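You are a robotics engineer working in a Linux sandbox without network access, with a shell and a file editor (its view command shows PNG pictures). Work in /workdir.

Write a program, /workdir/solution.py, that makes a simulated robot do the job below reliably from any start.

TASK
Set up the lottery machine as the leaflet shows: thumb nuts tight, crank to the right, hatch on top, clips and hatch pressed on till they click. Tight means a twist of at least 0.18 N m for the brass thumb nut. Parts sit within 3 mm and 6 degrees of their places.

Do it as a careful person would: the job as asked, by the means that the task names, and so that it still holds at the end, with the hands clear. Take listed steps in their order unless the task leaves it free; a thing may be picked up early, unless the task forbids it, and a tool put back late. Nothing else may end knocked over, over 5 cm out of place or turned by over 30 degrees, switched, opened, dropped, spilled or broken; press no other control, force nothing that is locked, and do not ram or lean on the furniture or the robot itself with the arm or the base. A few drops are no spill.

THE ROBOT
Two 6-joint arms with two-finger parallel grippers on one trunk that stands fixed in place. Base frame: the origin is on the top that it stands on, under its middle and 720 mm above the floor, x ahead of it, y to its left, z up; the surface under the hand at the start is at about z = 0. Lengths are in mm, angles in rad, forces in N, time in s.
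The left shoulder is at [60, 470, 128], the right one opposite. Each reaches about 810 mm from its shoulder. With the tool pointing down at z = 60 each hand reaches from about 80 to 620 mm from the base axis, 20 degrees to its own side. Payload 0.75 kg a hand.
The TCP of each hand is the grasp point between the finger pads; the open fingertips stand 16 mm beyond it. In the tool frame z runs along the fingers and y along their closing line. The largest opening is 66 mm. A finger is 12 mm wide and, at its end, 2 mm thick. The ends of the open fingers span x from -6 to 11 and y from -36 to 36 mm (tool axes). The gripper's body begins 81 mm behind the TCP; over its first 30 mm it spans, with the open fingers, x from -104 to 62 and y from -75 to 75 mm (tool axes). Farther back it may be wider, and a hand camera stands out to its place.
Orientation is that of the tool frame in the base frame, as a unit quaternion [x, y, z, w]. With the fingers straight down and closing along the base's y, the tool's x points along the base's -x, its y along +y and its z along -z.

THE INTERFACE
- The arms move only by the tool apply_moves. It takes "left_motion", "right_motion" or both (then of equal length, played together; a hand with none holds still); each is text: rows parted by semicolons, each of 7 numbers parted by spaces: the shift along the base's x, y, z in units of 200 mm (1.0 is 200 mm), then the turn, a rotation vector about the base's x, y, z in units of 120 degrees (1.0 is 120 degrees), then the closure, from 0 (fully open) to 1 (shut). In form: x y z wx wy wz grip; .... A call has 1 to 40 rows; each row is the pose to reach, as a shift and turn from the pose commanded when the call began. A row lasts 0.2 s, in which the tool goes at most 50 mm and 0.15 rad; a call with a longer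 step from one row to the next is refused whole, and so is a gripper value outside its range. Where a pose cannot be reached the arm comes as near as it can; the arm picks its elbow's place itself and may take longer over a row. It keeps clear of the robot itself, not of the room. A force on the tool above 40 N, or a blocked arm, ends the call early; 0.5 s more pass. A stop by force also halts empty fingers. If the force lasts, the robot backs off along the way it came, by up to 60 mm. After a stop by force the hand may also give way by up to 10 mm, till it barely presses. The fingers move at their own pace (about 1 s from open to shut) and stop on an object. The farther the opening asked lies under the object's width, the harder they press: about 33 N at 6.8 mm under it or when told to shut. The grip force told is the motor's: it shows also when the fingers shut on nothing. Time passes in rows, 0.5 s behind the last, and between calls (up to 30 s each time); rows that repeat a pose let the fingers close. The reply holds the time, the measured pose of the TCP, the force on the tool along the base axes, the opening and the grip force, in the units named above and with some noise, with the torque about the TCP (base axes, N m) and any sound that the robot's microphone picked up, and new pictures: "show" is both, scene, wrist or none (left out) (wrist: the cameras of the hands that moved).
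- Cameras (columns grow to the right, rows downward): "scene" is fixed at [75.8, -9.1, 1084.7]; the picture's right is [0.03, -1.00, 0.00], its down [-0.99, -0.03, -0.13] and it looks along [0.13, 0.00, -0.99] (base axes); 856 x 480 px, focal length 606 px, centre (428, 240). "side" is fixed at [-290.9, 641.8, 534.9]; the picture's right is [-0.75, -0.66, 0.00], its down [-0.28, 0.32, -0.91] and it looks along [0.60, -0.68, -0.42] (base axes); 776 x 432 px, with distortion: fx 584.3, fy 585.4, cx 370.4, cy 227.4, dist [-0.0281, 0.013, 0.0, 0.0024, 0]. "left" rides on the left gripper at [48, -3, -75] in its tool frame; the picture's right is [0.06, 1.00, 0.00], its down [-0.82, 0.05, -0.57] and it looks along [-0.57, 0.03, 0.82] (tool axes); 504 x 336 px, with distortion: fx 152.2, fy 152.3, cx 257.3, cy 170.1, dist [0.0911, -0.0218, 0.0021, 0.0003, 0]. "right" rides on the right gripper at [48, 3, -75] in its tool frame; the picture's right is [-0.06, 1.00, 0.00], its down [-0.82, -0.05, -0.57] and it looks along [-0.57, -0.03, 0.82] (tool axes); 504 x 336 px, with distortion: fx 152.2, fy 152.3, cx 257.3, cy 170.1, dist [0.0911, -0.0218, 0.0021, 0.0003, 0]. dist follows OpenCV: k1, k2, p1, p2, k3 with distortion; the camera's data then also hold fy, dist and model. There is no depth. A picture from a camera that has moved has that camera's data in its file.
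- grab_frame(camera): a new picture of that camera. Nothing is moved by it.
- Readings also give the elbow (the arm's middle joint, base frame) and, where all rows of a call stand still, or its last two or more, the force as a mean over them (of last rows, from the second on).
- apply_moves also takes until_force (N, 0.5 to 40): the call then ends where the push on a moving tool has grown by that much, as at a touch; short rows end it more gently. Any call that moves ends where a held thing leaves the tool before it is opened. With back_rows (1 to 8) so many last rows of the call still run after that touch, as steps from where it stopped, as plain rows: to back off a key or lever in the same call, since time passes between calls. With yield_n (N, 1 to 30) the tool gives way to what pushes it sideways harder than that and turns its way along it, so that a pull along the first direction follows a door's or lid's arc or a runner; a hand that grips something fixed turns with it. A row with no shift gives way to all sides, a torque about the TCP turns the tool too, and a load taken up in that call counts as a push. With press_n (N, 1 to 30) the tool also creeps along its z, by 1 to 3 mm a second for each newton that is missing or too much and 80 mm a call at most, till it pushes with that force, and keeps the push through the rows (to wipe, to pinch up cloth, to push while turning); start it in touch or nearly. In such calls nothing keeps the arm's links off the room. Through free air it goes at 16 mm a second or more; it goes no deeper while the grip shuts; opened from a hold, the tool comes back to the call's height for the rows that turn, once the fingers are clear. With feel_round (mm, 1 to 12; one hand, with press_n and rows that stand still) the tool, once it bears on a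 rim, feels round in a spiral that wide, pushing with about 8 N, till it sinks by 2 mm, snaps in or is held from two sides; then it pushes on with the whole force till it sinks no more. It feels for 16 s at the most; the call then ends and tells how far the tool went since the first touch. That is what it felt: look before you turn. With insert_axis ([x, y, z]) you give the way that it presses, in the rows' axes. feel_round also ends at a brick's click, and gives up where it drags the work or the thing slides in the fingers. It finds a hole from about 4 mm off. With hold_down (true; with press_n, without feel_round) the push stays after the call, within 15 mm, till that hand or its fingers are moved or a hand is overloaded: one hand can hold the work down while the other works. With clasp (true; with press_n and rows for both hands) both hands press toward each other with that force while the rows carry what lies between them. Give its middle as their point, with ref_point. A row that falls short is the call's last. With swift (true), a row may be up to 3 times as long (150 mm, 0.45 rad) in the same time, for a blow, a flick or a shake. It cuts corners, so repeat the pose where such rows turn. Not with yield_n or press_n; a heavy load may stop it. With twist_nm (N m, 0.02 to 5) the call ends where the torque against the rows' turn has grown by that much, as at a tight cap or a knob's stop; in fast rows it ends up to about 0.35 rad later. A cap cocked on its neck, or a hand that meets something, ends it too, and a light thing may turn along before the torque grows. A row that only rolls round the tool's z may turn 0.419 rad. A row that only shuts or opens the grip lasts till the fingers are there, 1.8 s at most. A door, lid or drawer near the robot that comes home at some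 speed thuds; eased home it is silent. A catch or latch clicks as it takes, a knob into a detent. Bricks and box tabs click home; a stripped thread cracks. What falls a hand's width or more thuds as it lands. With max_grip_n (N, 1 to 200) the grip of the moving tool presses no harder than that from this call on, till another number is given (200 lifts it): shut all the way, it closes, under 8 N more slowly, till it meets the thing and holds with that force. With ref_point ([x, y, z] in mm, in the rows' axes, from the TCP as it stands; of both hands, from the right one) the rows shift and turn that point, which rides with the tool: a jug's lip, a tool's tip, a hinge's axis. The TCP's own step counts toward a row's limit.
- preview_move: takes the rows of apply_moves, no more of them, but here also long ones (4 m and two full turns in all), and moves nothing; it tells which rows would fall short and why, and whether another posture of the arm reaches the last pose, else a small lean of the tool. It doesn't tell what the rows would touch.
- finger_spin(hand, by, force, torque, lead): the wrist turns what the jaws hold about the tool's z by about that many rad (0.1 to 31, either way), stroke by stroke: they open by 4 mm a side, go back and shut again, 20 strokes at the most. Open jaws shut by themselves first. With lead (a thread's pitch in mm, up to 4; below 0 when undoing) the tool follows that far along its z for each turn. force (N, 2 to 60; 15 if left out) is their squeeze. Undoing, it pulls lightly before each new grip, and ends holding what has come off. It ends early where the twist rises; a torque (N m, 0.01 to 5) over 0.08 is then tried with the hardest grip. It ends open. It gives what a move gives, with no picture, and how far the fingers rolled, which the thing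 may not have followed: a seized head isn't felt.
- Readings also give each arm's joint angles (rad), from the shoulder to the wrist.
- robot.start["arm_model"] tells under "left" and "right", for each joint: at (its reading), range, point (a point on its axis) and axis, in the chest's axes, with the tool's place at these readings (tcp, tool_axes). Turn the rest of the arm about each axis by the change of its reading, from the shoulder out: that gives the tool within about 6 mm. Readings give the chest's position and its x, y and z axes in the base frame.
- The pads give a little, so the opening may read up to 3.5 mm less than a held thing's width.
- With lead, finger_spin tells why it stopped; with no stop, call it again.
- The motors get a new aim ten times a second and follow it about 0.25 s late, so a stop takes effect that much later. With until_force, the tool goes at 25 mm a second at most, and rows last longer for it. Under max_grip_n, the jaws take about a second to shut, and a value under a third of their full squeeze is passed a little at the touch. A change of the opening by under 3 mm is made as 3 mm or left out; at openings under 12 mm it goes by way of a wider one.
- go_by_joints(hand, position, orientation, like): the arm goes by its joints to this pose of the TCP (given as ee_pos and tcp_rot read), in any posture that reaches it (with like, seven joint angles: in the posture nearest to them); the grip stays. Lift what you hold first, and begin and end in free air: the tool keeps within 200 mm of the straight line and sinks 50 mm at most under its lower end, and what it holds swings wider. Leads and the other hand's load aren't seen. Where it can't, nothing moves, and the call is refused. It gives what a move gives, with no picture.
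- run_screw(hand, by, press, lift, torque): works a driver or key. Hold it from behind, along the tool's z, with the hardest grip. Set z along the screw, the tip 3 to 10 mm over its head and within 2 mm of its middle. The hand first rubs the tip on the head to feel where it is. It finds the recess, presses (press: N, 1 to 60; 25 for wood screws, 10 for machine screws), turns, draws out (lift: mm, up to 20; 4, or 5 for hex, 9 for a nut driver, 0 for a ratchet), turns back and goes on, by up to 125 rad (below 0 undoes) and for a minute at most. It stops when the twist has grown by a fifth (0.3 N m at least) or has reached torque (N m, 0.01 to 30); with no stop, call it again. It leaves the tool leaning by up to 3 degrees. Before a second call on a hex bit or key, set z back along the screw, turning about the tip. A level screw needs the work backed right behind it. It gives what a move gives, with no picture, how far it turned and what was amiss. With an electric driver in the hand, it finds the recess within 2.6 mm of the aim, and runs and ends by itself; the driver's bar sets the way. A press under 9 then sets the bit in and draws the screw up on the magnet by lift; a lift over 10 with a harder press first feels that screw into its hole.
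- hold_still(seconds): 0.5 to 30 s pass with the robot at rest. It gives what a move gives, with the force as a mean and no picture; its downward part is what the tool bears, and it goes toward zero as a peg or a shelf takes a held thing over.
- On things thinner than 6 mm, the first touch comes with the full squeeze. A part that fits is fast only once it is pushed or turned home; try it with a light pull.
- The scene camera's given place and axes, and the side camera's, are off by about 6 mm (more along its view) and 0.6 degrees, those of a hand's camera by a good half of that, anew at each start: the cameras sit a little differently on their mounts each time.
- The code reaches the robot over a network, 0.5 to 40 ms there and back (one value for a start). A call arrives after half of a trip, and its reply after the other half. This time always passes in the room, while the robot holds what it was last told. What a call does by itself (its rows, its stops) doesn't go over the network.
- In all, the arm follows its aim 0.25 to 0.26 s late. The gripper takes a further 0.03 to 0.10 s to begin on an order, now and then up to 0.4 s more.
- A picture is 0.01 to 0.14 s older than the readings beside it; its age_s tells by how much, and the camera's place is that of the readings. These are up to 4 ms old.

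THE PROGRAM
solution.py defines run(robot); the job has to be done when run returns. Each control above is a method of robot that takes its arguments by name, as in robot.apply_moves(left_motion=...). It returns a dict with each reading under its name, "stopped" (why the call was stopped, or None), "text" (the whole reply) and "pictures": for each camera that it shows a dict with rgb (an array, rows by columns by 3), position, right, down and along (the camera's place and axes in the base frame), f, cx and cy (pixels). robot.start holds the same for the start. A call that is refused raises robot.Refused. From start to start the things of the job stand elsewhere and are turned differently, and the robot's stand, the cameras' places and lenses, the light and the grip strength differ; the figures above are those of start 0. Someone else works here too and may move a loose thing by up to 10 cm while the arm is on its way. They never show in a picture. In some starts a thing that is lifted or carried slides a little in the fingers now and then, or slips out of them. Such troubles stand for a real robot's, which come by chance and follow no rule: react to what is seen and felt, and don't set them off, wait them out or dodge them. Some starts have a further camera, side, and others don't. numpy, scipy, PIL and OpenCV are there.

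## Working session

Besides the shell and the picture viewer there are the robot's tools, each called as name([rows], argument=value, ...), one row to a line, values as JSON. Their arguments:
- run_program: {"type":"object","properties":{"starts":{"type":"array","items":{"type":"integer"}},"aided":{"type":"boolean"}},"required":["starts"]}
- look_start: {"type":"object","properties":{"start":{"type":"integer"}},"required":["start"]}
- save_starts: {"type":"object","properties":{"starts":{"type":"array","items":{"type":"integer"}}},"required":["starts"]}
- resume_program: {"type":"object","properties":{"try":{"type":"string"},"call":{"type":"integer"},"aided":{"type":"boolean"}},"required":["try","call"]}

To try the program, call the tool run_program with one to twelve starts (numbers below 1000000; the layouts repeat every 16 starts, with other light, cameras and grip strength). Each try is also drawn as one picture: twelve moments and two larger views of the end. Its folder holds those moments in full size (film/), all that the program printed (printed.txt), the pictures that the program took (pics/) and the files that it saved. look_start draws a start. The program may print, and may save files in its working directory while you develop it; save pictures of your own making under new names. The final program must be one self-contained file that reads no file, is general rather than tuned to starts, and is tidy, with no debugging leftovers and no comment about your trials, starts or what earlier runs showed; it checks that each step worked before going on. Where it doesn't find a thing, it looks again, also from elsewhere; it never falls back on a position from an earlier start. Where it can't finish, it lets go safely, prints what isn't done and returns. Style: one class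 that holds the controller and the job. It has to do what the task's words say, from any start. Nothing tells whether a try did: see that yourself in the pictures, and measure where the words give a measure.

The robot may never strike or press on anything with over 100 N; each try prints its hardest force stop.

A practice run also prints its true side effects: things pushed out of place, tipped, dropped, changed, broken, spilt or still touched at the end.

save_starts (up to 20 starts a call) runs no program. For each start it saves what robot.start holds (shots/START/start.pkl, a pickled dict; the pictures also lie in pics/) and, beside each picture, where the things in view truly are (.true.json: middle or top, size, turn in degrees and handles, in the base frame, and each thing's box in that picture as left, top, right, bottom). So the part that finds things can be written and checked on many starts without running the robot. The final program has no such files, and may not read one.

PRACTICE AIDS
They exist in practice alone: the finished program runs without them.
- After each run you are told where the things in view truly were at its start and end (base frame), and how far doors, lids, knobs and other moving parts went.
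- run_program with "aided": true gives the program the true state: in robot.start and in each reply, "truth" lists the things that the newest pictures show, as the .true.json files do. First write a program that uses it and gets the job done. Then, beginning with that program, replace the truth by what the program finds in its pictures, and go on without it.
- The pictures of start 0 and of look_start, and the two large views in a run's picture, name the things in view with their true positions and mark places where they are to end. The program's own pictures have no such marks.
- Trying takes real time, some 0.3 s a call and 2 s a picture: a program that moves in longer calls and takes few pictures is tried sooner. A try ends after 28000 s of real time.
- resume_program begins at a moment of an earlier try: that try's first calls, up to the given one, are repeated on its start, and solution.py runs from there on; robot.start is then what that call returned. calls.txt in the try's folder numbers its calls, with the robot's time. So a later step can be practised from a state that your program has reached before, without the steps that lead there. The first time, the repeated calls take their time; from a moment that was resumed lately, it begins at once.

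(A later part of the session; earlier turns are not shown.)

```bash
cd /workdir && ls && md5sum solution.py tmp/final_v2.py && cat mkfinal && ls runs | tail -20
```

```text
dev
mk
mkfinal
pics
runs
shots
solution.py
src
start0
tmp
e4ea32673b748d3ea5214b96c57c01c5  solution.py
05c985bec7084c96dcbd2f0a395ccec7  tmp/final_v2.py
#!/bin/bash
cd /workdir; (cat src/[a-y]_*.py; printf '\n\ndef run(robot):\n    Job(robot).run()\n') > solution.py; python3 -c "import solution"; wc -l solution.py; md5sum solution.py
045_start120
045_start121
045_start122
045_start126
046_start108
047_start123
047_start124
047_start125
047_start127
047_start128
047_start129
047_start130
047_start131
047_start132
047_start133
047_start142
047_start158
048_start127
049_start123
050_start127
```

```bash
cd /workdir && cat dev/w5.py && cat dev/x4.py && cat mk
```

```text
def nut_test(robot):
    s = Dev(robot)
    nuts = [t for t in s.things if t.kind == 'nut']
    s.things = [t for t in s.things if t.kind not in ('upright', 'nut')]
    s.review()
    ups = [new_thing('upright') for _ in range(2)]
    for t, (_, rel) in zip(ups, STEPS):
        t.place = rel; s.join(s.plinth, t)
    s.survey()
    truth = robot.grab_frame(camera='scene')['truth']
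    loose = [t for t in truth if 'nut' in t['name'] and t['centre'][2] < 30][0]; print(loose)
    nuts[0].place = STEPS[2][1]; nuts[0].T = s.plinth.T @ nuts[0].place
    nuts[1].T = flat(*loose['centre'][:2], 0, 0); nuts[1].tumbled = True
    s.things += nuts
    s.spots += [(80, (368, 138, 8)), (80, (368, -278, 8))]
    s.done, s.last = 4, 5
    s.run(); s.report()
def clip_test(robot):
    s = Dev(robot); s.load('/workdir/runs/048_start127/state_536.pkl')
    rel = STEPS[6][1]; clip = [t for t in s.things if t.place is rel][0]; T = clip.T
    stance = s.placings(clip, T)[0]; arm = stance.arm
    s.grasp(clip, stance)
    for up in (4, 8, 14, 30): s.straight(arm, shift(z=up) @ stance.tool, 3, free=False)
    s.go(arm, pose((370, 120, 70) - stance.tool[:3, 3]) @ stance.tool)
    s.set_fingers(arm, 60); arm.held = None; clip.T = T
    s.report()
    s.run(); s.report()
def run(robot):
    (nut_test if robot.start['time_s'] < 800 else clip_test)(robot)
def note(s, name, f):
    print('   see', name, 'score %.2f n %.0f' % (f.score, f.count))
class Dev(Base):
    done = 0; skip = 0; last = 99
    def look(s, arm):
        v = super().look(arm); s.v = v
        pickle.dump(dict(picture=s.reply['pictures'][arm.name], T=v.T, tool=v.tool, width=v.width, truth=s.reply.get('truth'), held=arm.held and (arm.held.kind, arm.hold), things=[(t.kind, t.T) for t in s.things]), open(f'v_{v.n:04d}.pkl', 'wb'))
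        return v
    def overview(s):
        v = super().overview(); v.n = s.robot.n
        return v
    def true(s, *names):
        return [(t['name'][-7:], t['centre'], t['yaw'], t['tilt']) for t in getattr(s.robot.__dict__.get('truth', None), 'copy', list)() if any(n in t['name'] for n in names)]
    def best_fit(s, v, thing, T, *a):
        f = super().best_fit(v, thing, T, *a); note(s, '%d %s%s' % (v.n, thing.kind, '*' * any(thing is a.held for a in s.arms)), f)
        return f
    def spot(s, v, thing, *a):
        before = thing.T; q = super().spot(v, thing, *a)
        if v.size[0] == 504 or thing.T is not before or not q:
            print('   spot', v.n, thing.kind, 'q %.2f' % q, '' if thing.T is None else six(thing.T).round() if before is None else 'by %s' % np.r_[put(thing.T - before, thing.shape.centroid), six(thing.T @ inv(before))[3:]].round(1))
        return q
    def calibrate(s, arm):
        r = super().calibrate(arm); print('calibrated', arm.name, r, np.degrees(arm.zero).round(1), (arm.base - arm.shoulder).round(1)); return r
    def plan(s, parts, place):
        t = time.process_time(); part, p, final = super().plan(parts, place)
        print('  plan', part.kind, six(part.T).round(), p.arm.name, 'lean %.0f cost %.1f' % (180 - tilt_of(p.tool), p.cost), 'final' if final else 'STOPOVER %s' % six(p.tool @ inv(p.grip)).round(), '%.1fs' % (time.process_time() - t)); return part, p, final
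    def height(s, arm, place):
        h = super().height(arm, place); T = inv(place) @ s.tool(arm) @ arm.hold; key = KINDS[arm.held.kind].key
        if s.robot.n != s.__dict__.setdefault('hn', 0): s.hn = s.robot.n; print('   down', s.robot.n, (put(T, key) - key).round(1), 'F', s.read(arm, 'contact_force'), 'w', s.read(arm, 'grip_width'))
        return h
    def press_home(s, arm, rel, *a):
        s.forces = []; r = super().press_home(arm, rel, *a); print('  pressed', r, 'Fz', s.forces); s.height(arm, s.place(arm.held.kind, rel)); return r
    forces = []
    def play(s, arm, rows, **o):
        r = super().play(arm, rows, **o); s.forces = s.forces[-14:] + [round(s.read(arm, 'contact_force')[2])]
        if 'feel_round' in o: print('  FELT', s.robot.n, s.reply['stopped'] and s.reply['stopped'][28:80])
        return r
    def sits(s, arm, part):
        r = super().sits(arm, part); D = inv(s.place(part.kind, part.place)) @ part.T; D = min((D @ A for A in KINDS[part.kind].alike), key=lambda D: norm(rotvec(D)))
        print('  SITS' if r else '  SITS NOT', part.kind, six(D).round(1), s.true('drum', part.kind))
        s.draw(s.v, [(s.plinth.shape, s.plinth.T), (part.shape, part.T)], part.kind); return r
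    def see_drum(s, v):
        r = super().see_drum(v); print('   drum tilt %.1f' % six(inv(s.plinth.T) @ s.drum.T)[3], (put(inv(s.plinth.T) @ s.drum.T, (0, 0, 146)) - (0, 40, 210)).round(1), s.true('red')); return r
    def centre_on(s, arm, nut, angle):
        up, goal = super().centre_on(arm, nut, angle); s.goal = goal
        print('  nut', s.robot.n, 'up %.1f' % up, 'miss %.1f' % s.miss(arm, goal, [PAD]), [t[1:3] for t in s.true('nut') if norm(np.array(t[1][:2]) - goal[:2, 3]) < 50]); return up, goal
    def roll(s, arm, *rows):
        t = super().roll(arm, *rows)
        print('     roll', s.robot.n, rows[0][0], 'twist %.2f' % t, (put(s.tool(arm), PAD) - put(getattr(s, 'goal', HERE), PAD)).round(1), 'w', s.read(arm, 'grip_width'), s.read(arm, 'finger_force')); return t
    def tighten(s, arm, nut, running):
        r = super().tighten(arm, nut, running); print('  TIGHT' if r else '  not tight', 'running %.2f' % running); return r
    def recover(s, name, *a):
        print('  RECOVER', name, s.robot.n); super().recover(name, *a); print('  recovered', s.robot.n, s.true(name))
    def persist(s, name, work):
        s.skip += 1
        if s.skip <= s.done or s.skip > s.last: return True
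        r = super().persist(name, work); s.done += 1; s.save(name + (' done' if r else ' FAILED')); return r
    def report(s):
        truth = s.robot.grab_frame(camera='scene').get('truth')
        if not truth: return
        P = [flat(*t['centre'][:2], 0, t['yaw']) for t in truth if 'plinth' in t['name']][0]
        print('END', ' '.join('%s%s y%d t%d' % (t['name'].split()[-1], put(inv(P), t['centre']).round().astype(int), wrap(t['yaw'] - yaw_of(P)), t['tilt']) for t in truth if not any(w in t['name'] for w in ('plinth', 'board', 'leaflet'))))
    def turned_over(s, arm, v):
        r = super().turned_over(arm, v)
        if r: print('  TURNED OVER', arm.held.kind, s.robot.n)
        return r
    def clip_gone(s, v, clip):
        r = super().clip_gone(v, clip); print('  clip gone', r); return r
#!/bin/bash
# dev build: ./mk dev/x1.py
cd /workdir; cat src/[a-y]_*.py src/z_dev.py "$@" > solution.py; python3 -c "import solution" 
```

```bash
cd /workdir && wc -l src/*.py && cat src/i_steps.py
```

```text
   245 src/a_geo.py
   165 src/b_shapes.py
   289 src/c_vision.py
    55 src/d_arm.py
    95 src/e_kit.py
   234 src/f_motion.py
   324 src/g_sight.py
   171 src/h_plan.py
   472 src/i_steps.py
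    71 src/z_dev.py
  2121 total

    # ------------------------------------------------------------ picking up and setting down
    def go(self, arm, T):
        q = self.reach(arm, T)
        need(q is not None and self.travel(arm, q), f'the {arm.name} hand did not get through')

    def move(self, arm, T, pace=8., **options):
        need(self.straight(arm, T, pace, **options), f'the {arm.name} hand was stopped')

    def close_on(self, arm, width):
        self.set_fingers(arm, 0)
        arm.span = self.set_fingers(arm, 0) if self.read(arm, 'finger_force') < 15 else self.read(arm, 'grip_width')
        self.doubt_command(arm, 1.5, .3)
        return abs(arm.span + 1 - width) < 4.5

    def holds(self, arm):
        return arm.held is not None and abs(self.read(arm, 'grip_width') - arm.span) < 4

    def check_hold(self, arm, v):
        need(self.holds(arm) and self.see_held(arm, v).score > .15, f'the {arm.held.kind} does not sit in the hand')

    def grasp(self, part, stance):
        """Looks at the part from just before the grip, and closes the fingers on it."""
        arm, pick = stance.arm, self.picking(part, stance)
        self.park(self.partner(arm))
        for within in (10, 12, 16, 22):
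            arm.width = min(OPEN, stance.width + 24)
            self.go(arm, need(pick, f'the {part.kind} cannot be gripped as planned').tool @ shift(z=-BACK))
            v = self.look(arm)
            if part.place is None:
                need(self.spot(v, part), f'the {part.kind} is not where it was')
            else:
                self.see_seat(v, 'hatch')
            pick = self.picking(part, stance)
            if pick and self.miss(arm, pick.tool @ shift(z=-BACK), [PAD, (0, 40, 0)]) < within:
                break
        else:
            need(False, f'the {part.kind} is seen in another place at each look')
        arm.width = min(OPEN, stance.width + 14)
        self.move(arm, pick.tool @ shift(z=-BACK + 12))
        self.move(arm, pick.tool)
        self.settle(arm, pick.tool, within=1.3, tries=2)
        if not self.close_on(arm, stance.width):
            self.withdraw(arm, stance.width)
            need(False, f'the fingers did not close on the {part.kind}')
        arm.held, arm.hold = part, inv(self.tool(arm)) @ part.T @ pick.turn

    def lift(self, arm):
        """Lifts the part just gripped; where something overhangs it, first draws it out from under that."""
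        T, part, others = self.tool(arm), arm.held, self.obstacles()

        def crowding(aside):
            way = [*np.linspace((0, 0, 4), (*aside, 4), int(norm(aside) / 6)),
                   *np.linspace((*aside, 4), (*aside, 45), 7)]
            joints = [self.reach(arm, pose(p) @ T) for p in way]
            lacks = [99 if q is None else 5 - self.room(self.movers(arm, q), others, 5, -np.inf) for q in joints]
            return len(way) / 2 + sum(lacks)

        aside, seated = (0, 0), self.on_plinth(part.T[:3, 3]) or self.in_socket(part, part.T)
        if not seated and crowding(aside) > 10:
            aside = min([aside, *ngon(30, 8), *ngon(55, 8), *ngon(80, 8)], key=crowding)
        for corner in [(0, 0, 4), (*aside, 4)] * any(aside) + [(*aside, 30)]:
            self.move(arm, pose(corner) @ T)

    def take(self, part, stance):
        """Picks the part up and sees how it sits in the hand. Tells whether it is the way up that it seemed to be.

        Where it stood there is now room to set things down."""
        self.grasp(part, stance)
        foot = lowest(part.shape, part.T)
        if self.in_socket(part, part.T) and foot < TOP - 5:
            self.holder = part.T
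            self.things.append(new_thing('holder', part.T))
        elif tilt_of(part.T) < 3 and foot < TOP - 5:
            self.spots.append((part.shape.radius, (*put(part.T, part.shape.centroid)[:2], foot)))
        self.lift(stance.arm)
        v = self.look(stance.arm)
        self.check_hold(stance.arm, v)
        part.tumbled = False
        return not self.turned_over(stance.arm, v)

    def withdraw(self, arm, width):
        if arm.held:
            arm.held.T, arm.held = self.tool(arm) @ arm.hold, None
        self.set_fingers(arm, width + 13)
        self.doubt_command(arm, 1.5, .3)
        self.straight(arm, self.tool(arm) @ shift(z=-BACK), 8)

    def set_down(self, arm, T):
        """Lowers the held part at this pose until it bears, and lets go."""
        if self.in_socket(arm.held, T) and self.holder is not None:
            return self.put_in_holder(arm, inv(self.plinth.T) @ T)
        self.go(arm, shift(z=30) @ T @ inv(arm.hold))
        self.see_held(arm, self.look(arm))
        goal = T @ inv(arm.hold)
        self.settle(arm, shift(z=14) @ goal, [arm.hold[:3, 3]], .8)
        for up in range(7, -12, -3):
            self.move(arm, shift(z=up) @ goal, 3, free=False)
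            if (above := (self.tool(arm) - goal)[2, 3]) > up + 2.5:
                self.move(arm, shift(z=above) @ goal, 3, free=False)
                break
        arm.held.tumbled = arm.held.kind == 'sign'
        self.withdraw(arm, arm.span)

    def put_in_holder(self, arm, rel):
        """Puts the sign back where it stood. Should that fail, it is set down elsewhere the next time."""
        self.holder = None
        self.go(arm, self.aim(arm, rel, HERE, 38))
        self.see_held(arm, self.look(arm))
        for aside in ASIDES['sign']:
            self.settle(arm, self.aim(arm, rel, HERE, 27, aside), [arm.hold[:3, 3]], .8)
            if self.lower(arm, rel, HERE, aside):
                return self.withdraw(arm, arm.span)
            self.move(arm, self.aim(arm, rel, HERE, 29, aside), 4, free=False)
        need(False, 'the sign does not go into its holder')

    # ------------------------------------------------------------ setting a part in its place
    def place(self, name, rel):
        """Where a part belongs; the hatch goes with the drum."""
        return self.drum.T @ shift(z=133) if name == 'hatch' else self.plinth.T @ rel

    def height(self, arm, place):
        """How far the held part is above its place."""
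        key = KINDS[arm.held.kind].key
        return put(inv(place) @ self.tool(arm) @ arm.hold, key)[2] - key[2]

    def aim(self, arm, rel, way, up, aside=(0, 0)):
        """The tool's pose that has the held part so far above its place, turned the given way."""
        name = arm.held.kind
        return self.place(name, rel) @ BIAS.get(name, HERE) @ shift(*aside, up) @ way @ inv(arm.hold)

    def hover(self, arm, rel):
        """Carries the held part over its place. Gives the way in which it is turned there."""
        part, place = arm.held, self.place(arm.held.kind, rel)
        stance = need(self.placing(arm, part, place, inv(arm.hold), arm.span), 'the grip does not suit')
        self.go(arm, shift(z=KINDS[part.kind].lift + 12) @ stance.tool)
        return stance.turn

    def line_up(self, arm, rel, way, aside):
        """Brings the held part by sight to just above its seat."""
        name = arm.held.kind
        for _ in range(5):
            v = self.look(arm)
            self.check_hold(arm, v)
            self.see_seat(v, name)
            goal, key = self.aim(arm, rel, way, KINDS[name].lift + 3, aside), [put(arm.hold, KINDS[name].key)]
            off = self.miss(arm, goal, key)
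            if off > 22 or norm(rotvec(inv(goal) @ self.tool(arm))) > .09:
                way = self.hover(arm, rel)
            elif self.settle(arm, goal, key, .7) and off < 3 or off < 1.6:
                break
        return way

    def lower(self, arm, rel, way, aside):
        """Lowers the held part; where it catches on the seat's rim, feels for the hole. Tells whether it went in.

        Feeling round would only turn the sign in the fingers, and is too rough for what snaps on."""
        part, place = KINDS[arm.held.kind], self.place(arm.held.kind, rel)
        inside, self.clicked = min(part.stop + 4.2, part.lift - 2.3), False
        for up in [*np.arange(part.lift - 6, part.stop - 1, -7), part.stop - 3]:
            self.move(arm, self.aim(arm, rel, way, up, aside), 3, free=False)
            if self.height(arm, place) > max(up + 3.4, inside) and not self.clicked:
                if arm.held.kind not in (*SNAPS, 'sign') and abs(self.height(arm, place) - part.lift) < 3.5:
                    down = -(self.read_pose(arm) @ inv(self.tool(arm)) @ place)[:3, 2]
                    self.send(arm, [], press_n=6, feel_round=3, insert_axis=down.tolist())
                    self.guess_command(arm)
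                return self.height(arm, place) < inside
        return True

    def press_home(self, arm, rel, way, aside, most):
        """Brings the held part to bear and pushes it toward its place, harder step by step, until there is a click."""
        place, up = self.place(arm.held.kind, rel), -3
        while not self.clicked and up > -12 and self.height(arm, place) < up + 1.5:
            up -= 3
            self.move(arm, self.aim(arm, rel, way, up, aside), 3, free=False)
        q = solve(arm.base, self.aim(arm, rel, way, self.height(arm, place), aside))
        lead = -place[:3, 2] @ jacobian(arm.base, q, put(place, (0, 0, 7)))[:3] / 1000 / STIFFNESS
        for force in range(10, most + 1, 4):
            if self.clicked or not self.send(arm, [q - sag(q) + lead * force] * 2):
                break
        self.send(arm, [q - sag(q) + lead] * 2)
        return self.clicked

    def set_in(self, arm, rel):
        """Sets the held part in its place; where it jams or does not click, lifts it and tries anew.

        A hard push can shoot a jammed part out of the fingers, so that is left to the last tries."""
        name, way = arm.held.kind, self.hover(arm, rel)
        for attempt, aside in enumerate(ASIDES[name]):
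            way = self.line_up(arm, rel, way, aside)
            if self.lower(arm, rel, way, aside):
                if name not in SNAPS or self.press_home(arm, rel, way, aside, 30 + 2 * attempt):
                    return
            self.move(arm, self.aim(arm, rel, way, KINDS[name].lift + 5, aside), 4, free=False)
        need(False, f'the {name} does not go in')

    def sits(self, arm, part):
        """Looks whether the part that the hand has just let go is in its place."""
        v = self.look(arm)
        self.see_machine(v)
        if part is self.drum:
            return self.see_drum(v) and norm(put(part.T - self.plinth.T @ part.place, (0, 0, 70))) < 3
        place = self.plinth.T @ part.place
        part.T = min((place @ A for A in KINDS[part.kind].alike), key=lambda T: norm(rotvec(inv(T) @ part.T)))
        return self.see_part(v, part, spread(2, 2, 1.5, 2, 2, 2)) and self.alike(part, part.T, place, 3.3, 6)

    def join(self, host, part):
        """From here on the part counts as a piece of its host."""
        T = part.place if host is self.plinth else shift(z=133)
        host.shape = merge([(host.shape, HERE), (part.shape, T)])
        self.things = [thing for thing in self.things if thing is not part]

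    def bring(self, name, rel):
        """Picks up a part of this kind in a grip that suits its place, by way of stopovers if need be.

        One that has fallen goes first, since it may lie in the way."""
        for _ in range(5):
            place = self.place(name, rel)
            parts = [t for t in self.things if t.kind == name and t.place is None and t.T is not None]
            parts = need([t for t in parts if t.tumbled] or parts, f'no {name} is in sight')
            part, stance, final = self.plan(sorted(parts, key=lambda t: norm((t.T - place)[:3, 3])), place)
            if not self.take(part, stance):
                self.put_away(stance.arm)
            elif final:
                return stance.arm
            else:
                self.set_down(stance.arm, stance.tool @ inv(stance.grip))
        need(False, f'the {name} cannot be got into a grip that suits')

    def mount(self, name, rel):
        """Fetches a part and puts it on the machine."""
        arm = next((arm for arm in self.arms if arm.held), None) or self.bring(name, rel)
        part = arm.held
        self.set_in(arm, rel)
        if name == 'nut':
            first, *_, last = self.swing(arm, self.plinth.T @ rel)
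            self.roll(arm, (-last, 0, 0), (-last, 0, 0), (0, 0, 0), (-first, 0, 0), (-first, 0, 0))
            part.T, part.place, arm.held = self.plinth.T @ rel @ shift(z=KINDS[name].stop), rel, None
            return self.set_fingers(arm, 34)
        if name == 'drum':
            self.wedge(arm, rel, 1)
        self.withdraw(arm, arm.span)
        part.place = rel
        if name in SNAPS:
            part.T = self.place(name, rel)
        elif not self.sits(arm, part):
            part.place = None
            need(False, f'the {name} does not sit in its place')
        if name in ('upright', 'hatch'):
            self.join(self.plinth if name == 'upright' else self.drum, part)

    # ------------------------------------------------------------ the nuts
    def nut_stance(self, T, angle):
        """The hand leans a little outward, so that its body clears the upright."""
        return T @ shift(z=12) @ turn('y', KINDS['nut'].lean) @ turn('z', angle) @ shift(1.5, 0, 10) @ DOWN

    def swing(self, arm, seat):
        """The angles at which the arm can hold a nut on this seat."""
        return [a for a in range(-SWING, SWING + 1) if self.reach(arm, self.nut_stance(seat, a), .03) is not None]

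    def roll(self, arm, *rows):
        """Each row gives a clockwise roll about the fingers, a push along them and an opening. Gives the last twist."""
        done = self.play(arm, [(arm.command @ turn('z', angle) @ shift(z=push), width) for angle, push, width in rows])
        return -self.read(arm, 'moment') @ self.read_pose(arm)[:3, 2] if done else np.inf

    def centre_on(self, arm, nut, angle):
        """Looks at the nut on its stud and brings the open fingers round it. Gives its height and the tool's pose."""
        self.set_fingers(arm, 34)
        for _ in range(3):
            v = self.look(arm)
            self.see_seat(v, 'nut')
            need(self.see_part(v, nut, spread(1, 1, 2, 2, 2, .1)), 'the nut is not on its stud')
            seat = self.plinth.T @ nut.place
            x, y, up = put(inv(seat), put(nut.T, (0, 0, 12))) - (0, 0, 12)
            if np.hypot(x, y) > 3.5 or up > 11:
                nut.place = None
                need(False, 'the nut is not on its stud')
            goal = self.nut_stance(seat @ shift(x, y, max(up, 0)), angle)
            off = self.miss(arm, goal, [PAD])
            self.settle(arm, goal, [PAD, (0, 30, -60)], 1., 3)
            if off < 4:
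                break
        return up, goal

    def run_down(self, arm, nut, running):
        """Turns the nut in strokes, which the upright keeps short, until it will not follow. Notes their twists."""
        for _ in range(20):
            first, *_, last = self.swing(arm, self.plinth.T @ nut.place)
            up, goal = self.centre_on(arm, nut, first)
            half = (first - last) / 2
            push = 3. * (up > KINDS['nut'].stop - 1.6)
            for _ in range(7):
                back = [(0, 0, 33), (half, 0, 33), (2 * half, 0, 33), (2 * half, 0, 33), (2 * half, 0, 22)]
                ahead = [(2 * half, push, 22)] * bool(push) + [(half, push, 22), (0, push, 22), (0, push, 22)]
                twist = self.roll(arm, *back, *ahead)
                walked = norm((put(self.tool(arm), PAD) - put(goal, PAD))[:2])
                if push and twist < np.inf:
                    self.roll(arm, (0, 0, 33), (0, -push, 33))
                if up < 2.5 and (twist > np.median(running) + .15 or walked > 3):
                    return
                running.append(min(twist, .3))
                if walked > 2.3 or twist == np.inf:
                    break

    def tighten(self, arm, nut, running):
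        """Turns on in the hardest grip, by small steps, until the twist has risen well past what is asked for."""
        angles = self.swing(arm, self.plinth.T @ nut.place)[2:-4]
        up, _ = self.centre_on(arm, nut, angles[-1])
        need(self.close_on(arm, 26), 'the fingers did not close on the nut')
        start, turned, rise, most = self.tool(arm), 0., 0., 0.
        while most < .28 and turned < len(angles) - 2 and self.miss(arm, start, [PAD]) < 3:
            step = 2.2 if rise < .07 else .7
            rise = self.roll(arm, (step, 0, 0), (step, 0, 0)) - running
            turned, most = turned + step, max(most, rise)
            need(rise < np.inf, 'the hand was stopped at the nut')
        self.roll(arm, (-1, 0, 0), (-1, 0, 34))
        return most > .22 and up < 1.5

    def screw_down(self, nut):
        """Runs the nut down its stud and tightens it."""
        seat = self.plinth.T @ nut.place
        arm = min(self.arms, key=lambda a: self.miss(a, self.nut_stance(seat, 0), [PAD]))
        if self.miss(arm, self.nut_stance(seat, 0), [PAD]) > 20:
            grip = inv(seat) @ self.nut_stance(seat, 0)
            stances = [self.placing(a, nut, seat, grip, 26) for a in self.arms]
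            arm = min(need([s for s in stances if s], 'the nut is out of reach'), key=lambda s: s.cost).arm
            self.park(self.partner(arm))
            arm.width = 34
            self.go(arm, shift(z=BACK) @ seat @ grip)
        running = [.13]
        for _ in range(4):
            self.run_down(arm, nut, running)
            if self.tighten(arm, nut, np.median(running)):
                self.move(arm, self.nut_stance(self.plinth.T @ nut.place, 0))
                return self.withdraw(arm, 23)
        need(False, 'the nut does not get tight')

    # ------------------------------------------------------------ the drum
    def wedge(self, arm, rel, side):
        """Skews the held drum until its axle touches opposite walls of the two slots, which keeps it from rolling."""
        v = self.look(arm)
        self.check_hold(arm, v)
        self.see_seat(v, 'drum')
        for skew in (0, 5 * side):
            self.move(arm, self.plinth.T @ rel @ flat(0, 0, -1.5, skew) @ inv(arm.hold), 3, free=False)
        self.glide(arm, [self.joints(arm)], free=False)

    def watch_drum(self):
        """Waits with a hand over the drum and sees how that has come to rest. Gives the hand's stance and view."""
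        place = self.plinth.T @ self.drum.place
        stances = [s for s in self.placings(self.drum, place) if self.picking(self.drum, s) and self.allowed(s)]
        stance = need(stances, 'the drum is out of reach')[0]
        self.park(self.partner(stance.arm))
        stance.arm.width = OPEN
        self.go(stance.arm, stance.tool @ shift(z=-BACK))
        self.robot.hold_still(seconds=4)
        v = self.look(stance.arm)
        self.see_seat(v, 'hatch')
        return stance, v

    def keep_clips(self):
        """Looks whether both clips are still on. One that has come off is put on again at the next call."""
        for name, rel in STEPS:
            if name == 'clip':
                self.step(name, rel)
        _, v = self.watch_drum()
        gone = [thing for thing in self.things if thing.kind == 'clip' and self.clip_gone(v, thing)]
        for clip in gone:
            clip.place, clip.tumbled = None, True
        need(not gone, 'a clip has come off')

    def right_drum(self):
        """Turns the drum back where it has rolled, until it is seen to stay with its hatch on top."""
        for attempt in range(8):
            stance, _ = self.watch_drum()
            if norm(put(self.drum.T - self.plinth.T @ self.drum.place, (0, 0, 146))[:2]) < 1.9 + .3 * attempt:
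                return
            if self.picking(self.drum, stance):
                self.grasp(self.drum, stance)
                self.wedge(stance.arm, self.drum.place, (-1) ** attempt)
                self.withdraw(stance.arm, stance.arm.span)
        need(False, 'the drum does not stay upright')

    # ------------------------------------------------------------ the job
    def survey(self):
        """Finds the things, and learns how each arm truly stands to the plinth."""
        for arm in self.arms:
            self.park(arm)
        self.review()
        self.look_around([thing for thing in self.things if thing.T is None])
        need(self.plinth.T is not None, 'the plinth is not in sight')
        for arm in self.arms:
            for _ in range(3):
                before, done = self.plinth.T, self.calibrate(arm)
                self.park(arm)
                self.review()
                if done and self.plinth.T is before:
                    break
            else:
                need(False, f'the {arm.name} hand does not make out the plinth')

    def recover(self, name, closely):
        """Finds out after a trouble where the machine and the parts of this kind now are.

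        Done closely, this takes the hands' cameras, and what a hand holds is set down to be gripped anew."""
        for arm in self.arms:
            part = arm.held
            self.set_fingers(arm, 0 if part else max(arm.width, self.read(arm, 'grip_width') + 10))
            if part and part.place is not None:
                self.withdraw(arm, arm.span)
            elif part and not self.holds(arm):
                T = self.tool(arm) @ arm.hold
                part.T, part.tumbled, arm.held = shift(z=-lowest(part.shape, T)) @ T, True, None
            self.park(arm)
            self.set_fingers(arm, 0 if arm.held else OPEN)
        seen = [thing for thing in self.review() if thing is self.plinth or not closely]
        self.look_around([t for t in self.things if (t.kind == name or t is self.plinth) and t.place is None
                          and not any(t is other for other in seen + [arm.held for arm in self.arms])])
        for arm in self.arms:
            if arm.held and closely:
                self.put_away(arm)

    def put_away(self, arm):
        part = arm.held
        self.see_held(arm, self.look(arm))
        hold = SimpleNamespace(arm=arm, grip=inv(arm.hold), width=arm.span, cost=0)
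        stance = next(filter(None, (self.stopover(part, [hold], rest) for rest in self.steady_rests(part))), None)
        self.set_down(arm, need(stance, f'there is no room to set the {part.kind} down').tool @ arm.hold)
        self.park(arm)

    def persist(self, name, work):
        """Does a piece of work; after a trouble, sorts things out and does it anew. Tells whether it got done."""
        self.tried = []
        for attempt in range(11):
            try:
                if attempt:
                    self.recover(name, attempt % 2 == 0)
                work()
                return True
            except Exception as trouble:
                print(f'{name}: {trouble}')
                self.tried += [self.tool(arm) for arm in self.arms]
        return False

    def step(self, name, rel):
        def part():
            return next((thing for thing in self.things if thing.place is rel), None)

        if not part():
            self.review()
            self.mount(name, rel)
        if name == 'nut':
            self.screw_down(part())

    def stand_back(self):
        need(not any(arm.held for arm in self.arms), 'a hand is not free')
        need(all([self.park(arm) for arm in self.arms]), 'a hand is not clear')

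    def run(self):
        work = [('survey', self.survey)]
        for name, rel in STEPS:
            if name == 'hatch':
                work += [('clip', self.keep_clips), ('drum', self.right_drum)]
            work.append((name, partial(self.step, name, rel)))
            if name in ('drum', 'hatch'):
                work.append(('drum', self.right_drum))
        work += [('clip', self.keep_clips), ('drum', self.right_drum)]
        while work and self.persist(*work[0]):
            del work[0]
        self.persist('hands', self.stand_back)
        if work:
            print('Not done:', ', '.join(name for name, _ in work))
```

```bash
cd /workdir && cat src/z_dev.py && cat runs/049_start123/printed.txt | tail -30; cat runs/049_start123/log.txt | tail -30; echo; cat runs/050_start127/log.txt | tail -20
```

```text
# ================================================================ development only
import pickle, time, os, sys
from PIL import Image, ImageDraw
np.set_printoptions(precision=2, suppress=True, linewidth=200)
_log = None
def print(*a):
    global _log
    _log = _log or open('log.txt', 'w')
    _log.write(' '.join('%.2f' % x if isinstance(x, float) else str(x) for x in a) + '\n'); _log.flush()
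TRUE_KIND = {'lottery plinth': 'plinth', 'drum upright': 'upright', 'red lottery drum': 'drum', 'green ball dish': 'dish', 'prize sign': 'sign', 'brass thumb nut': 'nut', 'black axle clip': 'clip', 'gold drum hatch': 'hatch', 'brass hand bell': 'bell', 'large lottery parts board': 'large_board', 'small lottery parts board': 'small_board', 'lottery machine leaflet': 'leaflet'}
def true_things(things):
    if isinstance(things, dict): things = things['things']
    out = []
    for t in things:
        k = TRUE_KIND.get(t['name'])
        if k not in KINDS: continue
        T = flat(*t['centre'][:2], max(0, t['centre'][2] - t['size'][2] / 2) if t['tilt'] else t['foot_top_z'][0], t['yaw'])
        if k == 'small_board': T[2, 3] = 0
        if k == 'drum': T = T @ shift(-21)
        out.append(SimpleNamespace(kind=k, shape=KINDS[k].shape, T=T, place=None, tumbled=False, tilt=t['tilt']))
    return out
def six(T): return np.r_[T[:3, 3], np.degrees(rotvec(T))]
def overlay(v, shapes, others=(), scale=2, box=None, label=''):
    im = Image.fromarray(v.rgb); box = box or (0, 0, im.width, im.height)
    im = im.crop(box).resize((int((box[2] - box[0]) * scale), int((box[3] - box[1]) * scale)), Image.BICUBIC)
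    d = ImageDraw.Draw(im)
    for k, (s, T) in enumerate(shapes):
        for (u, w) in (visible_edges(v, s, T, [o for o in list(others) + list(shapes) if o[1] is not T]).uv + .5 - box[:2]) * scale:
            d.rectangle([u - .5, w - .5, u + .5, w + .5], fill=[(0, 255, 255), (255, 0, 255), (0, 255, 0)][k % 3])
    im = im.rotate(180) if v.size[0] == 504 else im
    ImageDraw.Draw(im).text((3, 3), label, fill=(255, 255, 0))
    return im
class Counter:
    def __init__(s, robot, n=0): s.robot, s.n, s.start, s.Refused = robot, n, robot.start, robot.Refused
    def __getattr__(s, name):
        f = getattr(s.robot, name)
        def call(**kw):
            r = f(**kw); s.n += 1
            if r.get('stopped') and 'feel_round' not in kw: print('   call', s.n, 'stopped:', r['stopped'][:90])
            extra = [f'{k}: {r[k]}' for k in r if not k.startswith(('left_', 'right_', 'chest')) and 'allow a turn' not in k and 'stops so far' not in k and not k.startswith(('stopped in', 'every row', 'the right tool went', 'the left tool went')) and k not in ('stopped', 'text', 'time_s', 'pictures', 'truth')]
            if extra and name != 'grab_frame': print('   call', s.n, extra)
            if 'truth' in r and r.get('pictures'): s.truth = r['truth']
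            return r
        return call
class Base(Job):
    def __init__(s, robot):
        c = Counter(robot)
        if not {'left', 'right'} <= set(c.start.get('pictures', {})):
            c.start = dict(c.start, pictures=pickle.load(open('/workdir/shots/0/start.pkl', 'rb'))['pictures'])
        super().__init__(c); s.reply = robot.start; s.pics = 0
    def bind(s):
        s.plinth, s.drum = ([t for t in s.things if t.kind == k][0] for k in ('plinth', 'drum'))
    def seed(s):
        s.things = true_things(s.robot.start['truth']); s.bind()
    def save(s, tag):
        def strip(t): return SimpleNamespace(**{**vars(t), 'shape': None if t.shape is KINDS[t.kind].shape else t.shape, 'place': None if t.place is None else [k for k, (_, r) in enumerate(STEPS) if r is t.place][0]})
        arms = [SimpleNamespace(**{**vars(a), 'held': [i for i, t in enumerate(s.things) if t is a.held]}) for a in s.arms]
        pickle.dump(dict(things=[strip(t) for t in s.things], arms=arms, n=s.robot.n, spots=s.spots, rng=s.rng, done=getattr(s, 'done', 0)), open(f'state_{s.robot.n}.pkl', 'wb'))
        print(f'== {tag} at call {s.robot.n}, t={s.reply["time_s"]}, cpu={time.process_time():.0f}')
    def load(s, path):
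        d = pickle.load(open(path, 'rb')); s.things, s.arms, s.robot.n, s.spots, s.rng, s.done = d['things'], d['arms'], d['n'], d['spots'], d['rng'], d['done']
        for t in s.things: t.shape = t.shape or KINDS[t.kind].shape; t.place = None if t.place is None else STEPS[t.place][1]
        for a in s.arms: a.held = s.things[a.held[0]] if a.held else None
        s.bind()
    def look(s, arm):
        v = super().look(arm); v.n = s.robot.n
        return v
    def draw(s, v, shapes, tag='', **kw):
        overlay(v, shapes, v.robot, label=f'{v.n} {tag}', **kw).save(f'o_{v.n:04d}_{tag}.png')
Traceback (most recent call last):
  File "solution.py", line 2218, in run
    (nut_test if robot.start['time_s'] < 800 else clip_test)(robot)
    ~~~~~~~~~~~~~~~~~~~~~~~~~~~~~~~~~~~~~~~~~~~~~~~~~~~~~~~~^^^^^^^
  File "solution.py", line 2200, in nut_test
    loose = [t for t in truth if 'nut' in t['name'] and t['centre'][2] < 30][0]; print(loose)
            ~~~~~~~~~~~~~~~~~~~~~~~~~~~~~~~~~~~~~~~~~~~~~~~~~~~~~~~~~~~~~~~~^^^
IndexError: list index out of range
   spot 1 plinth q 0.41 [280. -54.   0.  -0.  -0. -95.]
   spot 1 leaflet q 0.44 [556. -55.  -0.   0.   0. -90.]
   spot 1 drum q 0.56 [366. 316.  -0.   0.  -0. -90.]
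   spot 1 dish q 0.55 [ 279. -283.   -0.   -0.   -0.   90.]
   spot 1 hatch q 0.54 [244. 247.  -0.  -0.  -0.  -0.]
   spot 1 bell q 0.47 [ 38. 274.   8.  -0.   0.  -0.]
   spot 1 sign q 0.44 [ 384. -399.    8.    0.    0.   90.]
   spot 1 clip q 0.61 [ 114. -319.    0.   -0.    0.   43.]
   spot 1 clip q 0.60 [246. 175.   8.   0.  -0.  90.]
calibrated left True [ 0.8 -0.4 -0.1 -4.3  0.2  2.3] [ 7.7  3.2 -1. ]
calibrated right True [-0.2  0.3 -0.1 -2.4 -0.6 -2.1] [-6.2  2.  -1.6]

   see 539 plinth score 0.65 n 324
   see 539 drum score 0.73 n 192
   drum tilt -5.6 [ 0.4  8.4 -0.9] [('ry drum', [320.0, -184.0, 134.0], -81.0, 5)]
   call 544 ['heard: pop']
```

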